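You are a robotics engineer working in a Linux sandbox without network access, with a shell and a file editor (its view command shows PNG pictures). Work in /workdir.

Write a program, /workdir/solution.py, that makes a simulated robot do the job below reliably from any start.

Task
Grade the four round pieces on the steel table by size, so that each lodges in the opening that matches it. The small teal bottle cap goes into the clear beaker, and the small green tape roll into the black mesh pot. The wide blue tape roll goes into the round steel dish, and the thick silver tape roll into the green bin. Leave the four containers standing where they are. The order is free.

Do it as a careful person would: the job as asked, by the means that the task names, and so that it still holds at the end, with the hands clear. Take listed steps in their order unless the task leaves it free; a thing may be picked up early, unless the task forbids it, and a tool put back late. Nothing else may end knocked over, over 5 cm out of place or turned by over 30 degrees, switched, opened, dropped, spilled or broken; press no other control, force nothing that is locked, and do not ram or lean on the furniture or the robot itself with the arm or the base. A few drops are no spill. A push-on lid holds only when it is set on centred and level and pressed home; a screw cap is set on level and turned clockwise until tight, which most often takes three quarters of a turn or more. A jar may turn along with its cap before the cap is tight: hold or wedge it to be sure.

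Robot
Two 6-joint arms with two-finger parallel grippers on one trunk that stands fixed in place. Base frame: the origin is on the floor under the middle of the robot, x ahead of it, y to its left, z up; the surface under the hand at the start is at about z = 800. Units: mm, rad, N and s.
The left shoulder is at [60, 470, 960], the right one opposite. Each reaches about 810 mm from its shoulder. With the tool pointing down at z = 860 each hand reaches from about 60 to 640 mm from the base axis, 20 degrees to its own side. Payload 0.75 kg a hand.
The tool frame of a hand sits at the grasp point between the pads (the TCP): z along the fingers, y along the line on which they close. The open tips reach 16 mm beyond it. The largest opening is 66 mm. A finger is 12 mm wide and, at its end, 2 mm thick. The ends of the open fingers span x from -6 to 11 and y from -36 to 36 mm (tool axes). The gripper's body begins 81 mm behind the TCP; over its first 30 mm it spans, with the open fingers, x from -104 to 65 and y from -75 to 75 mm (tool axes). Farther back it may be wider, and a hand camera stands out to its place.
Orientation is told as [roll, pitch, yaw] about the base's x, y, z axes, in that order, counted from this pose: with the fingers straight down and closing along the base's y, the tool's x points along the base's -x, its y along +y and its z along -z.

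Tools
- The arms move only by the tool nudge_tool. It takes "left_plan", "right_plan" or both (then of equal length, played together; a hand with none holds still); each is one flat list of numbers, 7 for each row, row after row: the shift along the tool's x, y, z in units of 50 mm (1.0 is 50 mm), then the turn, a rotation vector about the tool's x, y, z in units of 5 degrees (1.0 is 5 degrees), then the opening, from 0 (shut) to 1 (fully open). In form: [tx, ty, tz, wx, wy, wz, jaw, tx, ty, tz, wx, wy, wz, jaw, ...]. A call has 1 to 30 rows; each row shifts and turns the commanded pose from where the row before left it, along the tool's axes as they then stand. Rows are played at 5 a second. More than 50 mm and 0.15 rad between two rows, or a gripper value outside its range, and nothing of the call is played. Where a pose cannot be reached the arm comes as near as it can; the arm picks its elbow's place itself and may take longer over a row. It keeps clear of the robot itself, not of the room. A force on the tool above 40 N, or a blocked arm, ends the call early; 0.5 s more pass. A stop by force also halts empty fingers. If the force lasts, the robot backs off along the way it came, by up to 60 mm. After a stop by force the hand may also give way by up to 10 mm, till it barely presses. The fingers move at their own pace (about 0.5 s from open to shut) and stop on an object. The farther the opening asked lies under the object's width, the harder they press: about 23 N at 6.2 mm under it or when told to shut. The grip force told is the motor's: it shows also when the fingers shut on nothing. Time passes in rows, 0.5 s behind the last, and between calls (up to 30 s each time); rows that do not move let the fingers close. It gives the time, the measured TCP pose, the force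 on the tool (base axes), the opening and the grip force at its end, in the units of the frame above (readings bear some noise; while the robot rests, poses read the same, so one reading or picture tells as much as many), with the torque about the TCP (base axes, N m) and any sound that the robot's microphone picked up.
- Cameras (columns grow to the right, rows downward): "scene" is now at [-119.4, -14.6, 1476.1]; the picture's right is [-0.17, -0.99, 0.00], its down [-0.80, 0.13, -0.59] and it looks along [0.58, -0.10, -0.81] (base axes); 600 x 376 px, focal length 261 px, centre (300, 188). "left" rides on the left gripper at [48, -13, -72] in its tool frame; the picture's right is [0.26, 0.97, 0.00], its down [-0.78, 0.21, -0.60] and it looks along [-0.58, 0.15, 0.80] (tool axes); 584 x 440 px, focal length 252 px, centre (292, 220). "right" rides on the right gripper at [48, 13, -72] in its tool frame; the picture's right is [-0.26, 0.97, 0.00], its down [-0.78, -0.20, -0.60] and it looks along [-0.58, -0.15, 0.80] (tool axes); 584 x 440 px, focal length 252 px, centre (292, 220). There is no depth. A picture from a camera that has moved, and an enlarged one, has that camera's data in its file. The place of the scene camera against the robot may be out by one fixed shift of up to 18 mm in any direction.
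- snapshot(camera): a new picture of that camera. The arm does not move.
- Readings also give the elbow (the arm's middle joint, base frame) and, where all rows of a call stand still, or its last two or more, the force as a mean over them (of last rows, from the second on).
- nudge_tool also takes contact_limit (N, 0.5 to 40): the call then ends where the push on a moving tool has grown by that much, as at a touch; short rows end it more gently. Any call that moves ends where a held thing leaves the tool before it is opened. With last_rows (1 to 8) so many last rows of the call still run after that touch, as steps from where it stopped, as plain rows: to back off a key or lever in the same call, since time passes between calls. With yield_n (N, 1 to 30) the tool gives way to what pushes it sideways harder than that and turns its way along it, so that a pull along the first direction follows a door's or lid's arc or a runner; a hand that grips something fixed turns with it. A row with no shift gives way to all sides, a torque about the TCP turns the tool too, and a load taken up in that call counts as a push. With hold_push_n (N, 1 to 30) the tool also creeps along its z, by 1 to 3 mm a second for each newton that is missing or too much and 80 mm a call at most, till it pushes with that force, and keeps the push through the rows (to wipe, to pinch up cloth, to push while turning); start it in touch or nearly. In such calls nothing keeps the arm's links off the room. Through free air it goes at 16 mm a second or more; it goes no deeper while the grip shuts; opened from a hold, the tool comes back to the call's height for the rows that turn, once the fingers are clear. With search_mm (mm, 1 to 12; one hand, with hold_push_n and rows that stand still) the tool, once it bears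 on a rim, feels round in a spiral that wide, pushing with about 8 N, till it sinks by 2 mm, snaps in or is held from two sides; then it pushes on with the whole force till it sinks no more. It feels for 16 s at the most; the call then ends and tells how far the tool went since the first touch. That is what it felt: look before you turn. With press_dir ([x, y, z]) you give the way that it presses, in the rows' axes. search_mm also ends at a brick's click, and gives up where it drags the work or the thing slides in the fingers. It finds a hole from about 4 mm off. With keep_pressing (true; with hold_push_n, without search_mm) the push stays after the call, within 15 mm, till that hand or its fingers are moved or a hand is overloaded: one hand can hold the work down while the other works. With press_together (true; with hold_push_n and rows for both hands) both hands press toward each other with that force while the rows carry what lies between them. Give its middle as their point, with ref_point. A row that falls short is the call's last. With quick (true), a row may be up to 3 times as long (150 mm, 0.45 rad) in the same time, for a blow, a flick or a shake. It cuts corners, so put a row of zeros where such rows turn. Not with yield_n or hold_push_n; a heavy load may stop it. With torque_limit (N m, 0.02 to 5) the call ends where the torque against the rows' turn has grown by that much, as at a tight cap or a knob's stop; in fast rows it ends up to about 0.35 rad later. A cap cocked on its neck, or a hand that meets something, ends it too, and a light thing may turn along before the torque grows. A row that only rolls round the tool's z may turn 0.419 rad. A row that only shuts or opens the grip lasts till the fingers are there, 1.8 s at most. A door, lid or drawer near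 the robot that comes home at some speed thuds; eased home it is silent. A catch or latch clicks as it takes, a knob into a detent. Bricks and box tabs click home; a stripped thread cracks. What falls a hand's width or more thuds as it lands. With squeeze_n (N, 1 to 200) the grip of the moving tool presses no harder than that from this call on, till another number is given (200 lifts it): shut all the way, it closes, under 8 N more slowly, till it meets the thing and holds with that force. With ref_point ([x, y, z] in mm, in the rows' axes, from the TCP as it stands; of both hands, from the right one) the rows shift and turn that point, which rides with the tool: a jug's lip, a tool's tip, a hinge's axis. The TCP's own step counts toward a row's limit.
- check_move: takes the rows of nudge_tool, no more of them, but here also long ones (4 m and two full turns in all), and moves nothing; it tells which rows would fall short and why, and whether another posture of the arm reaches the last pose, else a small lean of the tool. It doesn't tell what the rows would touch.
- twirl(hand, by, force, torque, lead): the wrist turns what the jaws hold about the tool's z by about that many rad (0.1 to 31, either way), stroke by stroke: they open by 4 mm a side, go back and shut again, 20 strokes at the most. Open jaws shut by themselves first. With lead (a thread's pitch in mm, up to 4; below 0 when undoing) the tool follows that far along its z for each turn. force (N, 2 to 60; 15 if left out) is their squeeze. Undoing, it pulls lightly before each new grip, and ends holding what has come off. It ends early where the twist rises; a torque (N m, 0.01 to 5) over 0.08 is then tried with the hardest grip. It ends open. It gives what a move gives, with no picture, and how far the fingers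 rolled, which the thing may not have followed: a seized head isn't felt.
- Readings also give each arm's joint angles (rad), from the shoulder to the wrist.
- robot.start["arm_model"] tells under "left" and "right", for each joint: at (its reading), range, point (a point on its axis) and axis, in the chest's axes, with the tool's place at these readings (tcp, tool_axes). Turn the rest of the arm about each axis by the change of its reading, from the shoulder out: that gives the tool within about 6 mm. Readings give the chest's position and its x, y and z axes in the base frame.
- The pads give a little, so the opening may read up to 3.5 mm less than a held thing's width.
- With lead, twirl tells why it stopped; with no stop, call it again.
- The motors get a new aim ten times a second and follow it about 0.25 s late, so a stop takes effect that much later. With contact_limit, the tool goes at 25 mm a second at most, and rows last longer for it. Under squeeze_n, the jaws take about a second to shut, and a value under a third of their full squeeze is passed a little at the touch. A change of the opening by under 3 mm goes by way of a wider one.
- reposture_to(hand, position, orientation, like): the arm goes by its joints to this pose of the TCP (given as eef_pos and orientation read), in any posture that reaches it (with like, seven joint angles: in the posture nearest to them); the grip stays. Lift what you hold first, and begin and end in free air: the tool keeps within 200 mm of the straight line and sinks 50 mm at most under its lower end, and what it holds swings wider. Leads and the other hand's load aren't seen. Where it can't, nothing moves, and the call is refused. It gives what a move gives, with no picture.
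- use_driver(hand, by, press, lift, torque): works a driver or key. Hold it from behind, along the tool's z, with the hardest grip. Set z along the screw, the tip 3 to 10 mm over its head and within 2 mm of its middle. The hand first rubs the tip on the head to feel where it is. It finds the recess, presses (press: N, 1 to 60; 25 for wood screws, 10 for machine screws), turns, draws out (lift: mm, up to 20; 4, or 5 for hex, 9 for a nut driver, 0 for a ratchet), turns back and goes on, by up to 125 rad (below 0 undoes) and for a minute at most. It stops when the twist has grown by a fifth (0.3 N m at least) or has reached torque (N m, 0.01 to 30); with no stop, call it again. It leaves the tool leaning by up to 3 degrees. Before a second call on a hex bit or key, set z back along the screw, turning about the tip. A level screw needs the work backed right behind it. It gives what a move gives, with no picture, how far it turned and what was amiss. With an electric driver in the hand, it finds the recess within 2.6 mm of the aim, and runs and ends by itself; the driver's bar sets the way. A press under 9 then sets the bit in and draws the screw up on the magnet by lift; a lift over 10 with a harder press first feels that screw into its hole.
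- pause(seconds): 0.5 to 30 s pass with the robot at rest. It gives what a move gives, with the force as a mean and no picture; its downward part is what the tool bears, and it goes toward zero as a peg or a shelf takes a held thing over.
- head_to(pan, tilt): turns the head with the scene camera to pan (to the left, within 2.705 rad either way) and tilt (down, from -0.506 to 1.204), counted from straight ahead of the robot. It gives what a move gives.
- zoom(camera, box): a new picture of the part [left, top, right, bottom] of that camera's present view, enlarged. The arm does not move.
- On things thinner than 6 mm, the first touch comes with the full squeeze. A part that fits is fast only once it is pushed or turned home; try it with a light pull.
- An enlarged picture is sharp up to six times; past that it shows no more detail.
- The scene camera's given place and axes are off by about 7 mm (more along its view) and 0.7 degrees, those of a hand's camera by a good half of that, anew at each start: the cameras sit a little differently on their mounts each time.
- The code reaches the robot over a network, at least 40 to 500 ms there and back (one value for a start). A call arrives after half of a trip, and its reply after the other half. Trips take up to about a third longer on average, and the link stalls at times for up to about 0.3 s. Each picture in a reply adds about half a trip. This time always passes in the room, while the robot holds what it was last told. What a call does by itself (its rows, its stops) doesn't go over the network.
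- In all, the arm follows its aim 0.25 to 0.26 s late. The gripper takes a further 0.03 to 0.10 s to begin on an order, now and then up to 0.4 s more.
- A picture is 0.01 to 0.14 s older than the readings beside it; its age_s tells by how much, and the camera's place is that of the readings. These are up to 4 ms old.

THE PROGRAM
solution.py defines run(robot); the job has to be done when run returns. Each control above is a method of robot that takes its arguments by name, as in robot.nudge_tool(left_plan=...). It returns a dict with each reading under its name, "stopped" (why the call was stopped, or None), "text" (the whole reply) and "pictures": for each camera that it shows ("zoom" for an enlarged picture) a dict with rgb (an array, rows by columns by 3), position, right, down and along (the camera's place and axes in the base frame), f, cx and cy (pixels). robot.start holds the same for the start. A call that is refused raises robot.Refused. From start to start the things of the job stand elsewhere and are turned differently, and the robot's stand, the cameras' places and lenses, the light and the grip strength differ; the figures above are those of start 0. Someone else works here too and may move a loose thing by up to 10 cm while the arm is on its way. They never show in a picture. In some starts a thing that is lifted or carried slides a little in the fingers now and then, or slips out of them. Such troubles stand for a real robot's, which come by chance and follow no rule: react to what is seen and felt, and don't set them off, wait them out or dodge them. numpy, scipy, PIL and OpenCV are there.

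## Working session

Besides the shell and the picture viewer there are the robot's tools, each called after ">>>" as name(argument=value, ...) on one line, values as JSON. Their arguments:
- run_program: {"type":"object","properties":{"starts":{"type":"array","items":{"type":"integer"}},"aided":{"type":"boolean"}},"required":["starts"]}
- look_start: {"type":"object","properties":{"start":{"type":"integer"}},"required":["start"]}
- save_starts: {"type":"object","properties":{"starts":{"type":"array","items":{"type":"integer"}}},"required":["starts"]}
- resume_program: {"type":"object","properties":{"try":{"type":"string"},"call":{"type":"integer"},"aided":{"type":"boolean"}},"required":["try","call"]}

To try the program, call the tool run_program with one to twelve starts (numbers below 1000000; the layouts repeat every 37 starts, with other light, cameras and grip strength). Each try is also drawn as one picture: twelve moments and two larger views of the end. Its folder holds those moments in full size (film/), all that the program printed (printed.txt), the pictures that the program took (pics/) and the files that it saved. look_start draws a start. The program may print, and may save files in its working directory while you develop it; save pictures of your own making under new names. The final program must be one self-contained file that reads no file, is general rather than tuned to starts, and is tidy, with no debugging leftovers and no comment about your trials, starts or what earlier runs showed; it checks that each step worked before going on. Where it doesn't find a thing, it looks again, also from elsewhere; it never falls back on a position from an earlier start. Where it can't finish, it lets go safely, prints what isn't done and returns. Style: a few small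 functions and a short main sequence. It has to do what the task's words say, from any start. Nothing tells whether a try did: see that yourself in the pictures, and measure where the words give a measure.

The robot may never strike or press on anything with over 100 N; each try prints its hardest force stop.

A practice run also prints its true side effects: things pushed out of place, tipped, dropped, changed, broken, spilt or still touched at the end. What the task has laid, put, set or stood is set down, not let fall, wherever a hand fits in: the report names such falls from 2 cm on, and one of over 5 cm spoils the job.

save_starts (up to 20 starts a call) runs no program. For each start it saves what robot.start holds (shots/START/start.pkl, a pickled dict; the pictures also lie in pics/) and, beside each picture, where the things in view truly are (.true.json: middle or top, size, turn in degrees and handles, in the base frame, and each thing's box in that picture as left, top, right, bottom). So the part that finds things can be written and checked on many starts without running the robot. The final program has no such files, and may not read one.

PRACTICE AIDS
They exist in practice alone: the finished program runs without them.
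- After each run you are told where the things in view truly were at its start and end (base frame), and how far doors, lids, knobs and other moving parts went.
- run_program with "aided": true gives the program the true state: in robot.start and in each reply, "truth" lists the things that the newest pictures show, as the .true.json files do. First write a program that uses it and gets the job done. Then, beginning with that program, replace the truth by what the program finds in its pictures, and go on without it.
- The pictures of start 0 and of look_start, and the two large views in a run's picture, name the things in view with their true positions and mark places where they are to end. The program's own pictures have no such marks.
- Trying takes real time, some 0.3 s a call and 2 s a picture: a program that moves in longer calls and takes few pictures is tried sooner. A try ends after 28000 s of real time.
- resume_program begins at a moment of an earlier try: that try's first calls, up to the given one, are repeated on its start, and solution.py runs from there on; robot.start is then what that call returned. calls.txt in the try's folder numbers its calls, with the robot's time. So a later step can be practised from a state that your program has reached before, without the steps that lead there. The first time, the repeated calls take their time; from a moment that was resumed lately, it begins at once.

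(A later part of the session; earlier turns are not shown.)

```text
truly, at the end (base frame, mm): lid middle [350.0, -71.0, 812.0], turned -90.0 degrees; lab beaker middle [456.0, -78.0, 847.0], turned 141.0 degrees; insulating tape middle [370.0, -212.0, 809.0], turned 137.0 degrees; pen pot middle [540.0, -195.0, 849.0], turned 1.0 degrees; masking tape middle [348.0, 115.0, 812.0], turned 63.0 degrees; steel parts dish middle [566.0, 177.0, 821.0], turned -18.0 degrees; duct tape middle [336.0, -518.0, 824.0], turned 1.0 degrees; green parts bin middle [571.0, -346.0, 862.0], turned -102.0 degrees
6. -78. 990.] err [-0.4 -0.1  2.2] [-0.   0.   0.4] F [-23.5, -22.6, -9.8] open 66.0 0.0 
right t 15.0 cmd [456. -78. 945.] err [  0.6   0.5 -15.3] [-1.   1.2  0.1] F [22.2, 23.8, 4.6] open 66.0 0.1 
right t 16.3 cmd [ 456.  -78. 1010.] err [0.  0.2 0.1] [ 0.2 -0.1  0.2] F [-20.7, -20.4, -9.8] open 66.0 0.1 
right t 18.2 cmd [ 370. -212.  990.] err [ 1.7  3.3 -8.2] [-0.8  1.1  0.1] F [14.8, 13.8, 3.6] open 66.0 0.0 
right t 19.8 cmd [ 370. -212.  900.] err [2.  1.6 8.3] [ 0.6 -0.5 -0.1] F [2.6, 2.0, 7.0] open 66.0 0.1 
right t 21.3 cmd [ 370. -212. 1010.] err [ -0.5   0.4 -14.3] [-1.   1.4  0.1] F [-0.7, 0.2, -9.4] open 66.0 0.1 
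right t 23.0 cmd [ 540. -195.  990.] err [-1.4  1.2  0.4] [0.4 0.1 0.3] F [-27.1, -14.9, -9.7] open 66.0 0.0 
right t 24.3 cmd [ 540. -195.  945.] err [  0.    1.5 -18.2] [-0.5  1.7  0.1] F [29.6, 17.1, 3.4] open 66.0 0.0 
right t 25.7 cmd [ 540. -195. 1010.] err [-1.4  1.2 -0.2] [0.4 0.  0.2] F [-26.1, -14.9, -10.1] open 66.0 0.1 
right t 28.6 cmd [ 250. -450. 1120.] err [ 3.7  1.5 -0.7] [0.8 0.2 0.1] F [11.2, 1.6, 8.2] open 66.0 0.1 
left t 31.3 cmd [348. 115. 990.] err [-0.6  4.8 -0.1] [ 0.8 -0.1  0.3] F [-8.7, 10.9, -2.9] open 66.0 0.0 
left t 32.9 cmd [348. 115. 900.] err [0.7 0.2 4.4] [ 0.2 -0.5 -0.1] F [0.3, -1.3, 5.2] open 66.0 0.0 
left t 34.4 cmd [ 348.  115. 1010.] err [  0.7   2.2 -17.9] [2.  0.9 0.2] F [0.4, 0.1, -7.1] open 66.0 0.0 
left t 36.6 cmd [566. 177. 990.] err [-0.3 -0.4 -0.2] [ 0.5 -0.1 -0.3] F [-10.3, 5.1, -0.3] open 66.0 0.1 
left t 38.2 cmd [566. 177. 900.] err [ -0.9   0.  -19.2] [ 1.5  1.5 -0.5] F [26.9, -17.4, -0.3] open 66.0 0.1 
left t 39.8 cmd [ 566.  177. 1010.] err [  0.6  -0.2 -18.4] [ 0.2 -0.6  0.1] F [-12.7, 7.9, -2.9] open 66.0 0.0 
left t 43.0 cmd [ 250.  450. 1120.] err [  2.7  -0.9 -19.6] [ 0.3 -0.3 -0.2] F [8.4, -1.8, 5.5] open 66.0 0.1 
right t 44.7 cmd [ 336. -518.  990.] err [-0.7  1.6  3.9] [ 0.8 -0.8  0.1] F [2.3, 0.8, 6.9] open 66.0 0.1 
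right t 46.1 cmd [ 336. -518.  920.] err [1.  1.1 4.4] [ 0.7 -0.8 -0.2] F [0.5, -0.5, 6.6] open 66.0 0.0 
right t 47.6 cmd [ 336. -518. 1010.] err [ -1.9   1.4 -11.8] [1.2 1.3 0.1] F [0.8, 0.0, -9.5] open 66.0 0.1 
right t 49.9 cmd [ 571. -346. 1030.] err [-2.  -2.8 -0.1] [ 0.7  0.5 -0.3] F [-28.1, -6.6, -11.3] open 66.0 0.0 
right t 51.1 cmd [ 571. -346. 1000.] err [  1.9  -0.4 -15.4] [ 0.3  2.1 -0.2] F [29.5, 6.4, 6.4] open 66.0 0.0 
right t 52.3 cmd [ 571. -346. 1010.] err [  0.4  -0.5 -18.2] [ 0.3  2.2 -0.2] F [-9.8, -2.8, -10.1] open 66.0 0.0

start 5: the program ran to its end; ended at 56 s after 51 calls; force stops 0; side effects: none; picture: runs/005_start5/film.png
truly, at the start (base frame, mm): lid middle [350.0, 97.0, 812.0], turned -90.0 degrees; lab beaker middle [480.0, -29.0, 847.0], turned 113.0 degrees; insulating tape middle [347.0, -58.0, 809.0], turned -163.0 degrees; pen pot middle [590.0, 5.0, 849.0], turned 6.0 degrees; masking tape middle [341.0, 253.0, 812.0], turned -168.0 degrees; steel parts dish middle [586.0, 249.0, 821.0], turned -88.0 degrees; duct tape middle [347.0, -259.0, 824.0], turned -43.0 degrees; green parts bin middle [521.0, -254.0, 862.0], turned -1.0 degrees
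truly, at the end (base frame, mm): lid middle [350.0, 97.0, 812.0], turned -90.0 degrees; lab beaker middle [480.0, -29.0, 847.0], turned 113.0 degrees; insulating tape middle [347.0, -58.0, 809.0], turned -163.0 degrees; pen pot middle [590.0, 5.0, 849.0], turned 6.0 degrees; masking tape middle [341.0, 253.0, 812.0], turned -168.0 degrees; steel parts dish middle [627.0, 166.0, 821.0], turned -89.0 degrees; duct tape middle [347.0, -259.0, 824.0], turned -43.0 degrees; green parts bin middle [521.0, -254.0, 862.0], turned -1.0 degrees
0.1 
right t 16.0 cmd [480. -29. 990.] err [  0.3   1.7 -20.5] [-1.3  1.6  0.2] F [18.5, 19.7, 1.6] open 66.1 0.0 
right t 17.3 cmd [480. -29. 945.] err [ -0.5  -0.1 -16.5] [-1.2  1.5  0.1] F [17.3, 19.0, 1.6] open 66.1 0.0 
right t 18.6 cmd [ 480.  -29. 1010.] err [ -0.2  -0.1 -22.8] [-1.4  1.5  0.2] F [-2.2, -3.6, -7.2] open 66.1 0.1 
right t 21.8 cmd [ 250. -450. 1120.] err [ 3.6  0.7 -2.4] [1.1 0.1 0.3] F [11.0, 1.2, 7.2] open 66.1 0.0 
left t 25.4 cmd [347. -58. 990.] err [-0.2  5.6  1.2] [0.6 0.5 0.3] F [-7.5, 14.4, -1.8] open 66.1 0.1 
left t 26.9 cmd [347. -58. 900.] err [ 1.2 -0.6  8.7] [-0.4  0.   0.1] F [2.9, -3.6, 5.3] open 66.1 0.1 
left t 28.4 cmd [ 347.  -58. 1010.] err [  0.4   0.9 -20. ] [1.7 1.1 0.3] F [-0.7, 1.7, -7.4] open 66.1 0.1 
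left t 30.4 cmd [590.   5. 990.] err [-3.   0.1  0.3] [ 0.   0.7 -0.1] F [-22.0, 19.8, -6.3] open 66.1 0.1 
left t 31.8 cmd [590.   5. 945.] err [-0.2 -1.4  6.2] [-0.4  0.3 -0. ] F [5.4, -4.4, 5.9] open 66.1 0.1 
left t 33.1 cmd [ 590.    5. 1010.] err [-0.9 -0.5 -9.5] [0.2 1.  0. ] F [-17.7, 14.8, -8.6] open 66.1 0.0 
left t 35.6 cmd [341. 253. 990.] err [ 0.7 -4.  -4. ] [-0.2  0.4 -0. ] F [10.5, -10.0, 0.5] open 66.1 0.0 
left t 37.1 cmd [341. 253. 900.] err [-0.3 -2.2  7.3] [-0.9 -0.3  0.1] F [1.6, -1.7, 6.8] open 66.1 0.1 
left t 38.6 cmd [ 341.  253. 1010.] err [-2.5 -0.2 -9.5] [ 0.3  1.2 -0. ] F [-1.4, -0.5, -8.2] open 66.1 0.1 
left t 40.8 cmd [586. 249. 990.] err [-2.8 -0.9 -3. ] [-0.4  0.8 -0.4] F [-20.1, 7.8, -6.8] open 66.1 0.1 
left t 42.3 cmd [586. 249. 900.] err [ -5.3   0.5 -15.9] [0.2 2.3 0.2] F [18.4, -7.3, 0.3] open 66.1 0.1 
left t 43.8 cmd [ 586.  249. 1010.] err [-2.4 -0.4 -9.7] [-0.9 -0.3 -0.2] F [-8.5, 2.7, -0.6] open 66.1 0.1 
left t 46.9 cmd [ 250.  450. 1120.] err [  1.2   1.3 -15.4] [-0.9 -0.2 -0.2] F [8.5, -1.7, 6.5] open 66.1 0.1 
right t 48.9 cmd [ 347. -259.  990.] err [-3.7 -4.3  1.7] [ 0.3  0.2 -0.5] F [-10.4, -8.0, -3.4] open 66.1 0.1 
right t 50.2 cmd [ 347. -259.  920.] err [1.1 0.7 7.8] [ 0.9 -0.5 -0.3] F [1.4, 0.8, 5.8] open 66.1 0.1 
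right t 51.7 cmd [ 347. -259. 1010.] err [ -1.4  -0.8 -11. ] [-0.6  1.4 -0.1] F [1.6, 1.0, -8.3] open 66.1 0.0 
right t 53.5 cmd [ 521. -254. 1030.] err [-0.8 -0.6  1. ] [ 0.6 -0.   0.4] F [-24.2, -10.0, -10.3] open 66.1 0.1 
right t 54.5 cmd [ 521. -254. 1000.] err [ 1.5  0.4 -5.4] [0.2 0.7 0.1] F [15.7, 7.7, 5.6] open 66.1 0.0 
right t 55.6 cmd [ 521. -254. 1010.] err [ -0.2  -0.4 -10.1] [0.1 1.  0.1] F [-11.4, -5.6, -7.7] open 66.1 0.1

start 6: the program ran to its end; ended at 59 s after 51 calls; force stops 0; side effects: none; picture: runs/005_start6/film.png
truly, at the start (base frame, mm): lid middle [350.0, -87.0, 812.0], turned -90.0 degrees; lab beaker middle [597.0, -63.0, 847.0], turned -2.0 degrees; insulating tape middle [350.0, -165.0, 809.0], turned 107.0 degrees; pen pot middle [524.0, -280.0, 849.0], turned 102.0 degrees; masking tape middle [323.0, 48.0, 812.0], turned -173.0 degrees; steel parts dish middle [542.0, 115.0, 821.0], turned -174.0 degrees; duct tape middle [339.0, -333.0, 824.0], turned 51.0 degrees; green parts bin middle [573.0, -498.0, 862.0], turned 99.0 degrees
truly, at the end (base frame, mm): lid middle [350.0, -87.0, 812.0], turned -90.0 degrees; lab beaker middle [568.0, -143.0, 847.0], turned -2.0 degrees; insulating tape middle [350.0, -165.0, 809.0], turned 107.0 degrees; pen pot middle [524.0, -280.0, 849.0], turned 102.0 degrees; masking tape middle [323.0, 48.0, 812.0], turned -173.0 degrees; steel parts dish middle [542.0, 115.0, 821.0], turned -174.0 degrees; duct tape middle [339.0, -333.0, 824.0], turned 51.0 degrees; green parts bin middle [573.0, -498.0, 862.0], turned 99.0 degrees
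0.1 
right t 16.6 cmd [597. -63. 990.] err [-3.7  2.1  0.2] [-0.2  0.1  0.4] F [-25.4, -19.7, -6.6] open 66.0 0.0 
right t 18.2 cmd [597. -63. 945.] err [-0.7  3.8  3.3] [-0.1 -0.2  0.4] F [8.1, 6.3, 5.8] open 66.0 0.0 
right t 19.7 cmd [ 597.  -63. 1010.] err [0.5 2.2 1.1] [-0.1 -0.1  0.2] F [-28.1, -20.8, -8.9] open 66.0 0.0 
right t 21.9 cmd [ 350. -165.  990.] err [ 6.5  4.  -8.2] [-0.8  0.3 -0. ] F [13.7, 13.9, 1.0] open 66.0 0.0 
right t 23.6 cmd [ 350. -165.  900.] err [3.9 2.5 8.7] [ 0.4 -0.6 -0. ] F [2.0, 2.4, 6.7] open 66.0 0.1 
right t 25.3 cmd [ 350. -165. 1010.] err [  2.5   0.5 -15.6] [-1.5  1.2 -0.1] F [-0.6, -1.8, -10.1] open 66.0 0.0 
right t 27.3 cmd [ 524. -280.  990.] err [-2.   1.4  1.7] [0.1 0.3 0.6] F [-22.9, -9.7, -7.7] open 66.0 0.0 
right t 28.8 cmd [ 524. -280.  945.] err [1.2 2.  7. ] [ 0.4 -0.5  0.3] F [4.2, 2.6, 5.8] open 66.0 0.1 
right t 30.4 cmd [ 524. -280. 1010.] err [ 0.   0.6 -2.6] [0.  0.3 0.2] F [-21.8, -8.2, -10.0] open 66.0 0.1 
right t 32.9 cmd [ 250. -450. 1120.] err [ 3.9  2.2 -1.3] [ 0.5 -0.3  0.3] F [10.4, 2.1, 7.6] open 66.0 0.0 
left t 35.9 cmd [323.  48. 990.] err [-2.   5.   3.6] [0.  0.  0.4] F [-7.5, 12.1, -2.7] open 66.0 0.1 
left t 37.5 cmd [323.  48. 900.] err [-0.6 -1.9  9.6] [-0.6 -0.4 -0. ] F [2.1, -2.4, 5.2] open 66.0 0.1 
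left t 39.2 cmd [ 323.   48. 1010.] err [ -1.4  -1.4 -14. ] [ 1.3  0.7 -0. ] F [-0.2, -1.3, -7.1] open 66.0 0.0 
left t 41.4 cmd [542. 115. 990.] err [-0.9 -1.2  3. ] [-0.3  0.2 -0.2] F [-5.9, 3.7, 0.4] open 66.0 0.2 
left t 43.1 cmd [542. 115. 900.] err [ -0.5  -0.9 -15.1] [0.8 2.  0.1] F [23.2, -17.1, 0.5] open 66.0 0.0 
left t 44.8 cmd [ 542.  115. 1010.] err [ -0.9  -0.3 -14.7] [-0.5  0.2 -0.1] F [-6.2, 3.9, 0.7] open 66.0 0.0 
left t 48.4 cmd [ 250.  450. 1120.] err [  1.5   0.1 -19.1] [-1.1 -0.2 -0.2] F [8.5, -1.6, 5.3] open 66.0 0.1 
right t 50.1 cmd [ 339. -333.  990.] err [-3.2 -1.9  2.2] [ 0.3  0.3 -0.5] F [-11.5, -5.8, -5.5] open 66.0 0.1 
right t 51.6 cmd [ 339. -333.  920.] err [2.4 1.9 9.4] [ 0.7 -0.7 -0.1] F [2.5, 0.7, 6.3] open 66.0 0.1 
right t 53.3 cmd [ 339. -333. 1010.] err [-1.  -0.2 -9. ] [-0.3  1.2 -0.1] F [0.6, -1.2, -9.3] open 66.0 0.1 
right t 55.7 cmd [ 573. -498. 1030.] err [-0.9  2.6 -0.5] [0.6 0.4 0.4] F [-29.5, 2.7, -11.7] open 66.0 0.0 
right t 57.2 cmd [ 573. -498. 1000.] err [ 1.5  2.1 -5.4] [0.6 1.2 0.3] F [20.7, -1.0, 7.3] open 66.0 0.1 
right t 58.5 cmd [ 573. -498. 1010.] err [ 0.   1.  -9.7] [0.7 1.5 0.3] F [-18.0, 2.1, -8.9] open 66.0 0.0

start 7: the program ran to its end; ended at 68 s after 52 calls; force stops 0; side effects: none; picture: runs/005_start7/film.png
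truly, at the start (base frame, mm): lid middle [350.0, 22.0, 812.0], turned -90.0 degrees; lab beaker middle [460.0, 78.0, 847.0], turned 82.0 degrees; insulating tape middle [319.0, -95.0, 809.0], turned 68.0 degrees; pen pot middle [552.0, -65.0, 849.0], turned 174.0 degrees; masking tape middle [389.0, 241.0, 812.0], turned -161.0 degrees; steel parts dish middle [633.0, 187.0, 821.0], turned 84.0 degrees; duct tape middle [330.0, -386.0, 824.0], turned -103.0 degrees; green parts bin middle [629.0, -350.0, 862.0], turned 63.0 degrees
truly, at the end (base frame, mm): lid middle [350.0, 22.0, 812.0], turned -90.0 degrees; lab beaker middle [460.0, 78.0, 847.0], turned 82.0 degrees; insulating tape middle [319.0, -95.0, 809.0], turned 68.0 degrees; pen pot middle [552.0, -65.0, 849.0], turned 174.0 degrees; masking tape middle [389.0, 241.0, 812.0], turned -161.0 degrees; steel parts dish middle [633.0, 187.0, 821.0], turned 84.0 degrees; duct tape middle [330.0, -386.0, 824.0], turned -103.0 degrees; green parts bin middle [629.0, -350.0, 862.0], turned 63.0 degrees
6.0 0.1 
left t 19.8 cmd [460.  78. 945.] err [ 0.8 -0.3 -9.1] [ 0.6  1.1 -0.1] F [19.7, -19.2, 4.8] open 66.0 0.0 
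left t 21.5 cmd [ 460.   78. 1010.] err [0.  0.3 3.6] [-0.3 -0.  -0.3] F [-19.6, 19.1, -9.3] open 66.0 0.1 
left t 24.8 cmd [ 250.  450. 1120.] err [ 4.1 -0.2 -2. ] [-1.1  0.1 -0.3] F [10.2, -1.6, 8.6] open 66.0 0.0 
right t 27.6 cmd [319. -95. 990.] err [-1.4 -6.3  2.1] [ 0.   0.2 -0.4] F [-7.9, -11.2, -3.2] open 66.0 0.1 
right t 29.5 cmd [319. -95. 900.] err [2.  0.6 9.5] [ 0.7 -0.3 -0.2] F [0.7, 2.4, 5.6] open 66.0 0.1 
right t 31.4 cmd [ 319.  -95. 1010.] err [  0.   -1.  -15.1] [-1.3  1.  -0. ] F [1.8, 1.3, -8.1] open 66.0 0.0 
right t 33.5 cmd [552. -65. 990.] err [-3.5  1.8  1.1] [0.4 0.1 0.4] F [-23.6, -19.0, -8.2] open 66.0 0.1 
right t 35.2 cmd [552. -65. 945.] err [-1.5  2.   1.6] [0.3 0.2 0.3] F [7.6, 6.8, 4.8] open 66.0 0.2 
right t 36.9 cmd [ 552.  -65. 1010.] err [-1.4  1.6  2.4] [ 0.5 -0.1  0.4] F [-22.5, -17.7, -8.0] open 66.0 0.0 
right t 40.4 cmd [ 250. -450. 1120.] err [ 3.2  1.1 -2.5] [ 1.1 -0.2  0.4] F [9.2, 3.0, 7.2] open 66.0 0.0 
left t 42.8 cmd [389. 241. 990.] err [-4.5  4.6  1.4] [-0.3  0.4  0.4] F [-11.8, 6.8, -4.0] open 66.0 0.2 
left t 44.8 cmd [389. 241. 900.] err [ 1.4 -1.   8.1] [-1.  -0.6  0.3] F [2.0, -1.2, 7.1] open 66.0 0.0 
left t 46.7 cmd [ 389.  241. 1010.] err [ -2.2   0.8 -12.7] [ 0.3  1.4 -0. ] F [-0.4, -0.7, -9.8] open 66.0 0.1 
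left t 49.0 cmd [633. 187. 990.] err [-2.1 -1.6  4. ] [-0.8 -0.  -0.4] F [-24.7, 11.9, -8.3] open 66.0 0.1 
left t 51.0 cmd [633. 187. 900.] err [ -1.5  -1.  -18.9] [ 0.2  1.9 -0.1] F [30.1, -14.8, 0.3] open 66.0 0.0 
left t 52.9 cmd [ 633.  187. 1010.] err [-2.4 -0.9  1.8] [-0.8 -0.2 -0.5] F [-16.1, 7.2, -3.2] open 66.0 0.1 
left t 56.5 cmd [ 250.  450. 1120.] err [ 2.8  1.5 -3.4] [-1.1 -0.2 -0.1] F [10.6, -1.5, 7.7] open 66.0 0.0 
right t 58.3 cmd [ 330. -386.  990.] err [-1.3  0.3  6.2] [ 0.9 -0.1 -0.3] F [1.7, -0.8, 5.3] open 66.0 0.1 
right t 60.0 cmd [ 330. -386.  920.] err [1.6 2.2 6.7] [ 0.9 -0.5  0. ] F [1.4, -0.4, 6.9] open 66.0 0.0 
right t 61.9 cmd [ 330. -386. 1010.] err [-1.5  0.8 -9.6] [0.5 1.3 0.3] F [1.9, 2.1, -9.3] open 66.0 0.1 
right t 64.5 cmd [ 629. -350. 1030.] err [-1.5  3.  -0.3] [0.8 0.7 0.4] F [-29.5, -6.6, -12.6] open 66.0 0.1 
right t 66.1 cmd [ 629. -350. 1000.] err [  0.6   3.3 -10.5] [0.6 1.8 0.2] F [21.7, 5.0, 5.5] open 66.0 0.1 
right t 67.6 cmd [ 629. -350. 1010.] err [ -0.3   3.2 -11.9] [0.6 1.8 0.2] F [-16.5, -3.0, -8.5] open 66.0 0.0

start 10: the program ran to its end; ended at 65 s after 52 calls; force stops 0; side effects: none; picture: runs/005_start10/film.png
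truly, at the start (base frame, mm): lid middle [350.0, -1.0, 812.0], turned -90.0 degrees; lab beaker middle [596.0, 20.0, 847.0], turned -32.0 degrees; insulating tape middle [340.0, -111.0, 809.0], turned 126.0 degrees; pen pot middle [452.0, -31.0, 849.0], turned -106.0 degrees; masking tape middle [422.0, 140.0, 812.0], turned 145.0 degrees; steel parts dish middle [621.0, 255.0, 821.0], turned 5.0 degrees; duct tape middle [373.0, -446.0, 824.0], turned -172.0 degrees; green parts bin middle [624.0, -350.0, 862.0], turned -89.0 degrees
truly, at the end (base frame, mm): lid middle [350.0, -1.0, 812.0], turned -90.0 degrees; lab beaker middle [596.0, 20.0, 847.0], turned -32.0 degrees; insulating tape middle [340.0, -111.0, 809.0], turned 126.0 degrees; pen pot middle [452.0, -31.0, 849.0], turned -106.0 degrees; masking tape middle [422.0, 140.0, 812.0], turned 145.0 degrees; steel parts dish middle [621.0, 255.0, 821.0], turned 5.0 degrees; duct tape middle [373.0, -446.0, 824.0], turned -172.0 degrees; green parts bin middle [624.0, -350.0, 862.0], turned -89.0 degrees
 [596.  20. 945.] err [-1.1 -1.8  7.7] [-0.5 -0.1 -0.1] F [5.3, -5.2, 7.1] open 66.0 0.1 
left t 20.9 cmd [ 596.   20. 1010.] err [-2.1 -1.3  0.6] [-0.2  0.2 -0.4] F [-26.6, 21.7, -8.1] open 66.0 0.0 
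left t 24.7 cmd [ 250.  450. 1120.] err [ 4.9 -0.3 -0.2] [-1.1 -0.1 -0.3] F [8.9, -1.9, 7.7] open 66.0 0.0 
right t 27.5 cmd [ 340. -111.  990.] err [-1.5 -4.9  1.9] [-0.2 -0.  -0.4] F [-8.9, -12.0, -4.0] open 66.0 0.0 
right t 29.3 cmd [ 340. -111.  900.] err [1.8 1.4 6.2] [ 0.6 -0.7 -0.1] F [1.8, 2.4, 5.7] open 66.0 0.1 
right t 31.1 cmd [ 340. -111. 1010.] err [  0.6  -1.4 -14.3] [-1.3  0.8 -0.2] F [-0.3, -0.6, -7.4] open 66.0 0.2 
right t 32.7 cmd [452. -31. 990.] err [-2.3  0.   2.2] [-0.1 -0.3  0.2] F [-19.3, -20.1, -9.1] open 66.0 0.1 
right t 34.4 cmd [452. -31. 945.] err [-0.3  1.3 -5.2] [-0.6  0.2  0.3] F [11.6, 14.9, 5.1] open 66.0 0.1 
right t 36.0 cmd [ 452.  -31. 1010.] err [-0.8  0.3  0.5] [-0.  -0.3  0.1] F [-19.7, -21.8, -8.8] open 66.0 0.0 
right t 39.2 cmd [ 250. -450. 1120.] err [ 2.5  1.  -1.1] [ 0.6 -0.2  0.4] F [9.5, 0.9, 7.1] open 66.0 0.0 
left t 42.0 cmd [422. 140. 990.] err [-2.7  5.1  2.3] [-0.   0.6  0.4] F [-12.2, 11.5, -5.1] open 66.0 0.0 
left t 43.8 cmd [422. 140. 900.] err [ 2.2 -0.6  9.9] [-0.7 -0.2  0.5] F [4.4, -1.6, 6.4] open 66.0 0.1 
left t 45.6 cmd [ 422.  140. 1010.] err [ -0.5   1.3 -16.3] [0.9 1.6 0.2] F [-2.2, 2.1, -9.5] open 66.0 0.1 
left t 47.7 cmd [621. 255. 990.] err [-1.1 -0.6  0.7] [-0.5  0.5 -0.4] F [-21.6, 8.9, -6.7] open 66.0 0.0 
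left t 49.5 cmd [621. 255. 900.] err [ -1.5   0.  -19.5] [0.  2.5 0.3] F [32.4, -12.1, 0.7] open 66.0 0.0 
left t 51.5 cmd [ 621.  255. 1010.] err [ -1.3  -0.6 -12.3] [-0.7  0.5 -0.1] F [-9.4, 3.8, -1.6] open 66.0 0.0 
left t 54.8 cmd [ 250.  450. 1120.] err [  4.7  -1.  -13.7] [-0.8 -0.2 -0.2] F [10.0, -2.6, 8.1] open 66.0 0.0 
right t 56.6 cmd [ 373. -446.  990.] err [-0.6  0.5  5.8] [ 0.5 -0.5 -0.1] F [2.0, 0.2, 6.3] open 66.0 0.0 
right t 58.3 cmd [ 373. -446.  920.] err [2.  0.8 5.5] [ 0.4 -0.5 -0.3] F [2.0, -2.0, 6.2] open 66.0 0.1 
right t 60.1 cmd [ 373. -446. 1010.] err [-0.8  0.8 -9.4] [ 0.4  1.4 -0.1] F [0.0, 0.9, -8.9] open 66.0 0.0 
right t 62.4 cmd [ 624. -350. 1030.] err [-0.6 -1.6  1.7] [ 0.5  0.3 -0.5] F [-28.6, -6.1, -11.5] open 66.0 0.0 
right t 63.8 cmd [ 624. -350. 1000.] err [  1.5  -0.1 -13.2] [ 0.2  1.7 -0.3] F [27.4, 4.9, 5.5] open 66.0 0.0 
right t 65.2 cmd [ 624. -350. 1010.] err [  0.1  -0.3 -18.2] [ 0.1  2.  -0.2] F [-6.9, -1.6, -8.8] open 66.0 0.1

start 14: the program ran to its end; ended at 69 s after 51 calls; force stops 0; side effects: none; picture: runs/005_start14/film.png
truly, at the start (base frame, mm): lid middle [350.0, -42.0, 812.0], turned -90.0 degrees; lab beaker middle [583.0, -33.0, 847.0], turned 150.0 degrees; insulating tape middle [343.0, -120.0, 809.0], turned 135.0 degrees; pen pot middle [454.0, -163.0, 849.0], turned -18.0 degrees; masking tape middle [341.0, 120.0, 812.0], turned -47.0 degrees; steel parts dish middle [543.0, 154.0, 821.0], turned -176.0 degrees; duct tape middle [344.0, -448.0, 824.0], turned 44.0 degrees; green parts bin middle [534.0, -345.0, 862.0], turned 1.0 degrees
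truly, at the end (base frame, mm): lid middle [350.0, -42.0, 812.0], turned -90.0 degrees; lab beaker middle [583.0, -33.0, 847.0], turned 150.0 degrees; insulating tape middle [343.0, -120.0, 809.0], turned 135.0 degrees; pen pot middle [454.0, -163.0, 849.0], turned -18.0 degrees; masking tape middle [341.0, 120.0, 812.0], turned -47.0 degrees; steel parts dish middle [543.0, 154.0, 821.0], turned -176.0 degrees; duct tape middle [344.0, -448.0, 824.0], turned 44.0 degrees; green parts bin middle [534.0, -345.0, 862.0], turned 1.0 degrees
 0.0 
right t 20.2 cmd [583. -33. 990.] err [-1.6  1.7 -0.6] [0.1 0.1 0.5] F [-24.8, -20.2, -6.1] open 66.0 0.1 
right t 22.1 cmd [583. -33. 945.] err [0.2 1.4 2.9] [0.  0.1 0. ] F [7.7, 5.3, 5.3] open 66.0 0.0 
right t 24.1 cmd [ 583.  -33. 1010.] err [-2.4 -0.7  0.5] [-0.1  0.3  0. ] F [-26.6, -23.7, -7.6] open 66.0 0.0 
right t 26.5 cmd [ 343. -120.  990.] err [ 5.3  2.8 -9.2] [-0.9  0.4  0.1] F [13.3, 17.3, 1.5] open 66.0 0.1 
right t 28.7 cmd [ 343. -120.  900.] err [0.6 1.6 8.7] [ 0.4 -0.4 -0. ] F [1.5, 2.0, 6.6] open 66.0 0.1 
right t 30.9 cmd [ 343. -120. 1010.] err [ -0.6   0.2 -15. ] [-1.7  1.2  0.1] F [-0.1, 0.3, -9.7] open 66.0 0.1 
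right t 32.7 cmd [ 454. -163.  990.] err [-2.1  0.   2.3] [ 0.1 -0.1  0.3] F [-18.7, -14.0, -7.7] open 66.0 0.0 
right t 34.8 cmd [ 454. -163.  945.] err [0.7 1.2 7. ] [ 0.4 -0.5  0.1] F [2.2, 1.9, 6.9] open 66.0 0.1 
right t 36.8 cmd [ 454. -163. 1010.] err [-0.2 -1.1 -6.4] [-0.4  0.5  0.1] F [-14.0, -10.1, -8.0] open 66.0 0.0 
right t 39.8 cmd [ 250. -450. 1120.] err [ 5.6  1.1 -1.9] [0.5 0.1 0.2] F [10.2, 2.7, 6.3] open 66.0 0.2 
left t 42.8 cmd [341. 120. 990.] err [-2.8  5.4  2.4] [-0.1  0.1  0.5] F [-10.7, 14.3, -3.6] open 66.0 0.1 
left t 44.9 cmd [341. 120. 900.] err [ 0.7 -1.8  8.9] [-0.8 -0.6  0.1] F [2.4, -2.2, 7.1] open 66.0 0.1 
left t 47.0 cmd [ 341.  120. 1010.] err [  0.5   0.6 -15.7] [1.2 0.9 0.1] F [-1.5, 0.1, -8.4] open 66.0 0.0 
left t 49.5 cmd [543. 154. 990.] err [-0.5 -3.3  4.9] [-1.  -0.4 -0.4] F [-14.7, 9.6, -3.9] open 66.0 0.1 
left t 51.7 cmd [543. 154. 900.] err [  0.1  -0.5 -20.5] [ 0.5  2.  -0.1] F [29.9, -19.1, 0.8] open 66.0 0.0 
left t 53.9 cmd [ 543.  154. 1010.] err [ -0.6   0.3 -22.1] [-0.3  0.8 -0.3] F [-8.5, 5.4, 0.4] open 66.0 0.1 
left t 57.2 cmd [ 250.  450. 1120.] err [  4.1  -0.9 -24.8] [-1.2 -0.3 -0.3] F [10.2, -2.4, 6.4] open 66.0 0.1 
right t 59.2 cmd [ 344. -448.  990.] err [1.3 0.7 6.4] [ 0.7 -0.8  0.2] F [1.2, 1.5, 6.3] open 66.0 0.0 
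right t 61.2 cmd [ 344. -448.  920.] err [2.4 0.3 8.4] [ 0.6 -0.8  0.3] F [1.0, 1.8, 6.0] open 66.0 0.0 
right t 63.4 cmd [ 344. -448. 1010.] err [ 0.6  0.6 -8. ] [0.6 1.5 0.4] F [1.5, 1.1, -9.1] open 66.0 0.0 
right t 65.5 cmd [ 534. -345. 1030.] err [-1.2 -4.9  1.7] [ 0.5  0.3 -0.3] F [-20.8, -5.6, -8.3] open 66.0 0.0 
right t 67.2 cmd [ 534. -345. 1000.] err [ 2.2 -2.9  2.7] [ 0.5  0.4 -0.2] F [9.3, 2.0, 5.9] open 66.0 0.2 
right t 69.0 cmd [ 534. -345. 1010.] err [-0.6 -3.3 -6.1] [ 0.3  1.1 -0.2] F [-14.6, -4.8, -8.6] open 66.0 0.1

start 16: the program ran to its end; ended at 75 s after 52 calls; force stops 0; side effects: none; picture: runs/005_start16/film.png
truly, at the start (base frame, mm): lid middle [400.0, 14.0, 812.0], turned -90.0 degrees; lab beaker middle [527.0, 109.0, 847.0], turned 83.0 degrees; insulating tape middle [413.0, -81.0, 809.0], turned -151.0 degrees; pen pot middle [639.0, -45.0, 849.0], turned 164.0 degrees; masking tape middle [441.0, 233.0, 812.0], turned -8.0 degrees; steel parts dish middle [710.0, 126.0, 821.0], turned -43.0 degrees; duct tape middle [383.0, -316.0, 824.0], turned -112.0 degrees; green parts bin middle [594.0, -425.0, 862.0], turned -176.0 degrees
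truly, at the end (base frame, mm): lid middle [400.0, 14.0, 812.0], turned -90.0 degrees; lab beaker middle [527.0, 109.0, 847.0], turned 83.0 degrees; insulating tape middle [413.0, -81.0, 809.0], turned -151.0 degrees; pen pot middle [639.0, -45.0, 849.0], turned 164.0 degrees; masking tape middle [441.0, 233.0, 812.0], turned -8.0 degrees; steel parts dish middle [710.0, 126.0, 821.0], turned -43.0 degrees; duct tape middle [383.0, -316.0, 824.0], turned -112.0 degrees; green parts bin middle [594.0, -425.0, 862.0], turned -176.0 degrees
 0.0 
left t 21.9 cmd [527. 109. 945.] err [ -1.8  -1.7 -10.9] [ 0.6  1.4 -0.1] F [22.1, -17.7, 5.0] open 66.0 0.0 
left t 23.9 cmd [ 527.  109. 1010.] err [0.4 0.  1.9] [-0.3  0.2  0. ] F [-22.1, 15.9, -8.5] open 66.0 0.1 
left t 27.2 cmd [ 250.  450. 1120.] err [ 2.9 -0.9 -2.4] [-0.9  0.  -0.1] F [8.7, -1.0, 7.3] open 66.0 0.0 
right t 30.5 cmd [413. -81. 990.] err [-0.2 -4.1  0.5] [-0.3  0.3 -0.3] F [-9.1, -9.6, -0.7] open 66.0 0.1 
right t 32.7 cmd [413. -81. 900.] err [2.5 1.8 6.4] [ 0.3 -0.3 -0.1] F [2.8, 1.2, 6.3] open 66.0 0.0 
right t 34.9 cmd [ 413.  -81. 1010.] err [ -0.1  -0.5 -17.3] [-1.2  1.  -0.1] F [-1.1, 1.1, -8.4] open 66.0 0.2 
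right t 37.1 cmd [639. -45. 990.] err [-2.6 -0.2 -3.6] [-0.4  1.1  0.1] F [-20.0, -15.7, -3.7] open 66.0 0.1 
right t 39.0 cmd [639. -45. 945.] err [-0.4  0.2 -3. ] [-0.1  0.7  0.3] F [9.0, 7.2, 5.3] open 66.0 0.0 
right t 41.0 cmd [ 639.  -45. 1010.] err [-1.3 -0.4  1.5] [0.2 0.4 0.4] F [-24.0, -17.5, -5.6] open 66.0 0.0 
right t 44.9 cmd [ 250. -450. 1120.] err [ 5.  -2.4  1.2] [ 1.1 -0.2  0.3] F [8.4, 1.3, 6.9] open 66.0 0.1 
left t 47.8 cmd [441. 233. 990.] err [-0.2  3.3  8.5] [-0.4  0.   0.2] F [1.9, 0.0, 6.4] open 66.0 0.1 
left t 49.7 cmd [441. 233. 900.] err [ 0.7  1.7 87. ] [-0.8 -0.2  0.5] F [3.1, 0.1, 7.4] open 66.0 0.0 
left t 51.9 cmd [ 441.  233. 1010.] err [-1.6  2.4 67.8] [ 0.2  1.6 -0.1] F [-0.5, -0.5, -9.5] open 66.0 0.0 
left t 54.6 cmd [710. 126. 990.] err [-9.3  4.  75. ] [-0.2  1.  -0.5] F [-11.9, 6.1, -1.4] open 66.0 0.2 
left t 56.9 cmd [710. 126. 900.] err [-8.5  4.9 53. ] [ 0.3  2.4 -0. ] F [32.5, -17.5, -0.9] open 66.0 0.0 
left t 59.0 cmd [ 710.  126. 1010.] err [-11.5   6.6  68.4] [-0.6  0.2 -0. ] F [-19.0, 10.5, -4.9] open 66.0 0.0 
left t 63.1 cmd [ 250.  450. 1120.] err [-7.7  8.  65. ] [-1.1 -0.4 -0.1] F [8.2, -1.5, 10.4] open 66.0 0.1 
right t 65.2 cmd [ 383. -316.  990.] err [-3.8 -1.4  3.9] [ 0.4  0.5 -0.3] F [-9.6, -5.7, -2.9] open 66.0 0.0 
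right t 67.1 cmd [ 383. -316.  920.] err [0.9 0.4 7.4] [ 0.7 -0.2  0.1] F [2.4, 2.0, 5.8] open 66.0 0.1 
right t 69.3 cmd [ 383. -316. 1010.] err [-0.7 -0.3 -8.3] [-0.1  1.6  0.3] F [-0.1, -0.4, -7.4] open 66.0 0.2 
right t 71.5 cmd [ 594. -425. 1030.] err [-1.   2.7 -3.5] [0.7 0.7 0.4] F [-22.1, -1.8, -8.7] open 66.0 0.0 
right t 73.2 cmd [ 594. -425. 1000.] err [  2.6   2.5 -19.8] [0.6 2.5 0.2] F [30.6, 2.3, 5.6] open 66.0 0.0 
right t 75.0 cmd [ 594. -425. 1010.] err [  1.1   1.7 -17.9] [0.6 2.1 0.1] F [-9.8, -0.3, -7.4] open 66.0 0.0

start 17: the program ran to its end; ended at 46 s after 51 calls; force stops 0; side effects: none; picture: runs/005_start17/film.png
truly, at the start (base frame, mm): lid middle [300.0, -57.0, 812.0], turned -90.0 degrees; lab beaker middle [524.0, -141.0, 847.0], turned -107.0 degrees; insulating tape middle [301.0, -142.0, 809.0], turned 14.0 degrees; pen pot middle [443.0, -26.0, 849.0], turned -57.0 degrees; masking tape middle [288.0, 92.0, 812.0], turned 13.0 degrees; steel parts dish middle [464.0, 227.0, 821.0], turned 89.0 degrees; duct tape middle [298.0, -421.0, 824.0], turned 17.0 degrees; green parts bin middle [543.0, -482.0, 862.0], turned 7.0 degrees
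truly, at the end (base frame, mm): lid middle [300.0, -57.0, 812.0], turned -90.0 degrees; lab beaker middle [470.0, -127.0, 847.0], turned -107.0 degrees; insulating tape middle [301.0, -142.0, 809.0], turned 14.0 degrees; pen pot middle [443.0, -26.0, 849.0], turned -57.0 degrees; masking tape middle [288.0, 92.0, 812.0], turned 13.0 degrees; steel parts dish middle [464.0, 227.0, 821.0], turned 89.0 degrees; duct tape middle [298.0, -421.0, 824.0], turned 17.0 degrees; green parts bin middle [543.0, -482.0, 862.0], turned 7.0 degrees
ight t 13.4 cmd [ 524. -141.  990.] err [-1.7  2.7  2.2] [-0.2 -0.1  0.3] F [-22.2, -15.7, -8.3] open 66.0 0.0 
right t 14.4 cmd [ 524. -141.  945.] err [-1.5  2.  -8.6] [-0.9  1.   0.3] F [15.4, 11.4, 4.4] open 66.0 0.0 
right t 15.6 cmd [ 524. -141. 1010.] err [-0.8  2.6  1.1] [-0.2 -0.   0.2] F [-16.3, -11.8, -6.2] open 66.0 0.0 
right t 17.4 cmd [ 301. -142.  990.] err [ 2.1 -0.1 -9.1] [-1.4  0.7 -0.2] F [9.0, 12.1, 1.8] open 66.0 0.1 
right t 18.7 cmd [ 301. -142.  900.] err [0.8 0.  5.2] [ 0.2 -0.4  0.1] F [0.6, 0.3, 4.4] open 66.0 0.0 
right t 20.0 cmd [ 301. -142. 1010.] err [  1.7  -1.9 -13.7] [-1.5  0.9  0.1] F [0.6, 2.7, -7.7] open 66.0 0.1 
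right t 21.6 cmd [443. -26. 990.] err [1.6 1.3 2. ] [-0.5 -0.1  0.4] F [-18.2, -19.8, -7.5] open 66.0 0.0 
right t 22.7 cmd [443. -26. 945.] err [  2.1   1.  -12. ] [-1.5  0.9  0.2] F [14.3, 16.8, 4.1] open 66.0 0.1 
right t 23.7 cmd [ 443.  -26. 1010.] err [1.7 0.3 0.2] [-0.1 -0.3  0.2] F [-16.5, -17.9, -6.6] open 66.0 0.3 
right t 26.7 cmd [ 250. -450. 1120.] err [ 5.8  3.4 -1.3] [ 0.4 -0.1  0.3] F [9.5, 1.8, 6.0] open 66.0 0.0 
left t 29.3 cmd [288.  92. 990.] err [-0.8  5.1  2.1] [-0.5 -0.   0.5] F [-8.1, 14.2, -5.9] open 66.0 0.0 
left t 30.6 cmd [288.  92. 900.] err [ 1.9 -1.4  6.7] [-0.9 -0.3  0.3] F [1.9, -3.6, 6.0] open 66.0 0.1 
left t 31.8 cmd [ 288.   92. 1010.] err [ -0.7   1.7 -14.7] [1.2 1.  0.1] F [-0.1, 0.3, -7.4] open 66.0 0.0 
left t 33.6 cmd [464. 227. 990.] err [-3.1 -0.6  3.5] [-0.6  0.1 -0.1] F [-17.2, 10.2, -5.7] open 66.0 0.0 
left t 34.8 cmd [464. 227. 900.] err [ 1.2 -2.1  8.8] [-0.8 -0.3  0.1] F [2.8, -2.2, 5.5] open 66.0 0.0 
left t 36.1 cmd [ 464.  227. 1010.] err [  0.   -0.9 -16.2] [0.4 1.9 0. ] F [-0.9, -1.3, -8.2] open 66.0 0.0 
left t 38.4 cmd [ 250.  450. 1120.] err [4.9 0.4 0.4] [-0.9 -0.1 -0. ] F [9.9, -1.3, 6.8] open 66.0 0.1 
right t 39.8 cmd [ 298. -421.  990.] err [ 0.4 -0.6  5. ] [ 0.3 -0.5 -0.4] F [0.2, -0.3, 6.0] open 66.0 0.1 
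right t 40.9 cmd [ 298. -421.  920.] err [0.9 0.6 3.6] [ 0.3 -0.5 -0.1] F [-0.2, -0.6, 6.4] open 66.0 0.0 
right t 42.1 cmd [ 298. -421. 1010.] err [-1.5 -0.4 -7.2] [-0.1  1.2 -0.1] F [2.3, 1.0, -6.5] open 66.0 0.2 
right t 44.1 cmd [ 543. -482. 1030.] err [-3.7  2.6 -1.2] [ 0.4 -0.   0.4] F [-18.1, 1.2, -6.8] open 66.0 0.1 
right t 44.9 cmd [ 543. -482. 1000.] err [-0.9  2.   4.2] [ 0.4 -0.2  0.3] F [1.6, 1.0, 6.6] open 66.0 0.0 
right t 45.8 cmd [ 543. -482. 1010.] err [-1.5  1.6 -1.5] [ 0.4 -0.   0.2] F [-19.7, 0.9, -6.0] open 66.0 0.1

start 19: the program ran to its end; ended at 60 s after 51 calls; force stops 0; side effects: none; picture: runs/005_start19/film.png
truly, at the start (base frame, mm): lid middle [350.0, -52.0, 812.0], turned -90.0 degrees; lab beaker middle [593.0, -39.0, 847.0], turned 8.0 degrees; insulating tape middle [431.0, -45.0, 809.0], turned -139.0 degrees; pen pot middle [538.0, -153.0, 849.0], turned -9.0 degrees; masking tape middle [356.0, 97.0, 812.0], turned -49.0 degrees; steel parts dish middle [581.0, 161.0, 821.0], turned -135.0 degrees; duct tape middle [331.0, -429.0, 824.0], turned -27.0 degrees; green parts bin middle [547.0, -389.0, 862.0], turned -165.0 degrees
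truly, at the end (base frame, mm): lid middle [350.0, -52.0, 812.0], turned -90.0 degrees; lab beaker middle [593.0, -39.0, 847.0], turned 8.0 degrees; insulating tape middle [431.0, -45.0, 809.0], turned -139.0 degrees; pen pot middle [538.0, -153.0, 849.0], turned -9.0 degrees; masking tape middle [356.0, 97.0, 812.0], turned -49.0 degrees; steel parts dish middle [581.0, 161.0, 821.0], turned -135.0 degrees; duct tape middle [331.0, -429.0, 824.0], turned -27.0 degrees; green parts bin middle [547.0, -389.0, 862.0], turned -165.0 degrees
ight t 17.5 cmd [593. -39. 990.] err [-1.6  0.5  0.3] [0.2 0.4 0.2] F [-27.7, -23.1, -8.1] open 65.9 0.0 
right t 19.2 cmd [593. -39. 945.] err [-0.2  1.   6.1] [0.5 0.  0. ] F [6.3, 5.4, 6.5] open 65.9 0.1 
right t 20.8 cmd [ 593.  -39. 1010.] err [0.1 1.5 0.5] [0.3 0.2 0.2] F [-27.7, -20.9, -7.8] open 65.9 0.1 
right t 22.7 cmd [431. -45. 990.] err [  4.    1.5 -18.5] [-1.2  1.  -0. ] F [13.6, 15.3, 0.1] open 65.9 0.1 
right t 24.5 cmd [431. -45. 900.] err [ 2.  -0.6 -5.2] [-0.7  0.5 -0. ] F [13.0, 14.3, 3.0] open 65.9 0.0 
right t 26.3 cmd [ 431.  -45. 1010.] err [  1.6  -0.2 -10.8] [-0.9  0.7  0.1] F [-12.2, -14.4, -8.5] open 65.9 0.0 
right t 27.9 cmd [ 538. -153.  990.] err [-1.1  1.1  2.3] [0.2 0.2 0.1] F [-27.6, -19.7, -10.6] open 65.9 0.0 
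right t 29.5 cmd [ 538. -153.  945.] err [ 0.5  1.2 -5.3] [-0.1  0.9  0.1] F [16.5, 11.9, 5.1] open 65.9 0.0 
right t 31.3 cmd [ 538. -153. 1010.] err [-0.2  0.7  1. ] [0.3 0.2 0.2] F [-28.3, -17.8, -11.7] open 65.9 0.1 
right t 34.3 cmd [ 250. -450. 1120.] err [ 4.8  0.4 -0.5] [ 0.8 -0.1  0.2] F [10.5, 1.8, 7.9] open 65.9 0.1 
left t 37.0 cmd [356.  97. 990.] err [-2.2  5.4  3.1] [-0.1  0.3  0.6] F [-9.5, 12.2, -3.1] open 65.9 0.1 
left t 38.8 cmd [356.  97. 900.] err [ 1.8 -0.8  9.4] [-0.6 -0.3  0.3] F [2.1, -1.6, 4.6] open 65.9 0.0 
left t 40.5 cmd [ 356.   97. 1010.] err [  0.    0.6 -15.1] [1.2 1.2 0.1] F [-1.2, -0.1, -7.8] open 65.9 0.2 
left t 42.6 cmd [581. 161. 990.] err [-1.6 -0.3 -0.5] [-0.   0.9 -0.1] F [-13.8, 7.4, -3.3] open 65.9 0.0 
left t 44.4 cmd [581. 161. 900.] err [ 0.4 -0.6  5.4] [-0.5  0.1  0.1] F [3.4, -2.1, 4.4] open 65.9 0.0 
left t 46.4 cmd [ 581.  161. 1010.] err [ -0.5  -0.5 -11.8] [-0.6 -0.1 -0.2] F [-6.6, 2.7, 0.0] open 65.9 0.1 
left t 50.1 cmd [ 250.  450. 1120.] err [  1.9   1.1 -17.8] [-0.9 -0.1 -0.4] F [8.5, -1.7, 6.8] open 65.9 0.0 
right t 51.6 cmd [ 331. -429.  990.] err [-0.8 -1.1  5.7] [ 0.8 -0.8 -0.7] F [0.4, 0.0, 6.7] open 65.9 0.0 
right t 53.2 cmd [ 331. -429.  920.] err [0.6 0.7 5.6] [ 0.6 -0.8 -0.4] F [0.8, -0.7, 7.2] open 65.9 0.0 
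right t 54.9 cmd [ 331. -429. 1010.] err [-1.9  0.8 -9.6] [ 0.4  1.3 -0.2] F [1.5, 0.9, -9.3] open 65.9 0.1 
right t 56.9 cmd [ 547. -389. 1030.] err [-2.6 -3.6 -1.2] [ 0.7  0.4 -0.2] F [-22.7, -3.7, -9.4] open 65.9 0.0 
right t 58.4 cmd [ 547. -389. 1000.] err [ 0.4 -2.3  1. ] [ 0.8  0.3 -0.2] F [7.8, 0.3, 6.5] open 65.9 0.0 
right t 59.8 cmd [ 547. -389. 1010.] err [-1.6 -2.1 -5.8] [ 0.7  0.8 -0.1] F [-20.6, -4.7, -8.6] open 65.9 0.0
```

```bash
cd /workdir; python3 - <<'EOF'
import pickle,numpy as np,cv2
ims=[]
for s in (1,2,3,6,7,10):
    L=pickle.load(open(f'runs/005_start{s}/log.pkl','rb'))
    ims.append([e for e in L if e['tag']=='binzoom'][0]['cam']['rgb'])
cv2.imwrite('pics/m.png',np.vstack([np.hstack(ims[:3]),np.hstack(ims[3:])])[...,::-1])
L=pickle.load(open(f'runs/005_start19/log.pkl','rb'))
t=[e['cam'] for e in L if e['tag']=='tile']
for c in t:print(c['f'],c['cx'],c['cy'],c['rgb'].shape)
cv2.imwrite('pics/m2.png',np.vstack([np.hstack([t[0]['rgb'],t[2]['rgb']]),np.hstack([t[1]['rgb'],t[3]['rgb']])])[...,::-1])
EOF
```

```text
899.8 600.0 376.0 (376, 600, 3)
899.8 600.0 0.0 (376, 600, 3)
899.8 0.0 376.0 (376, 600, 3)
899.8 0.0 0.0 (376, 600, 3)
```

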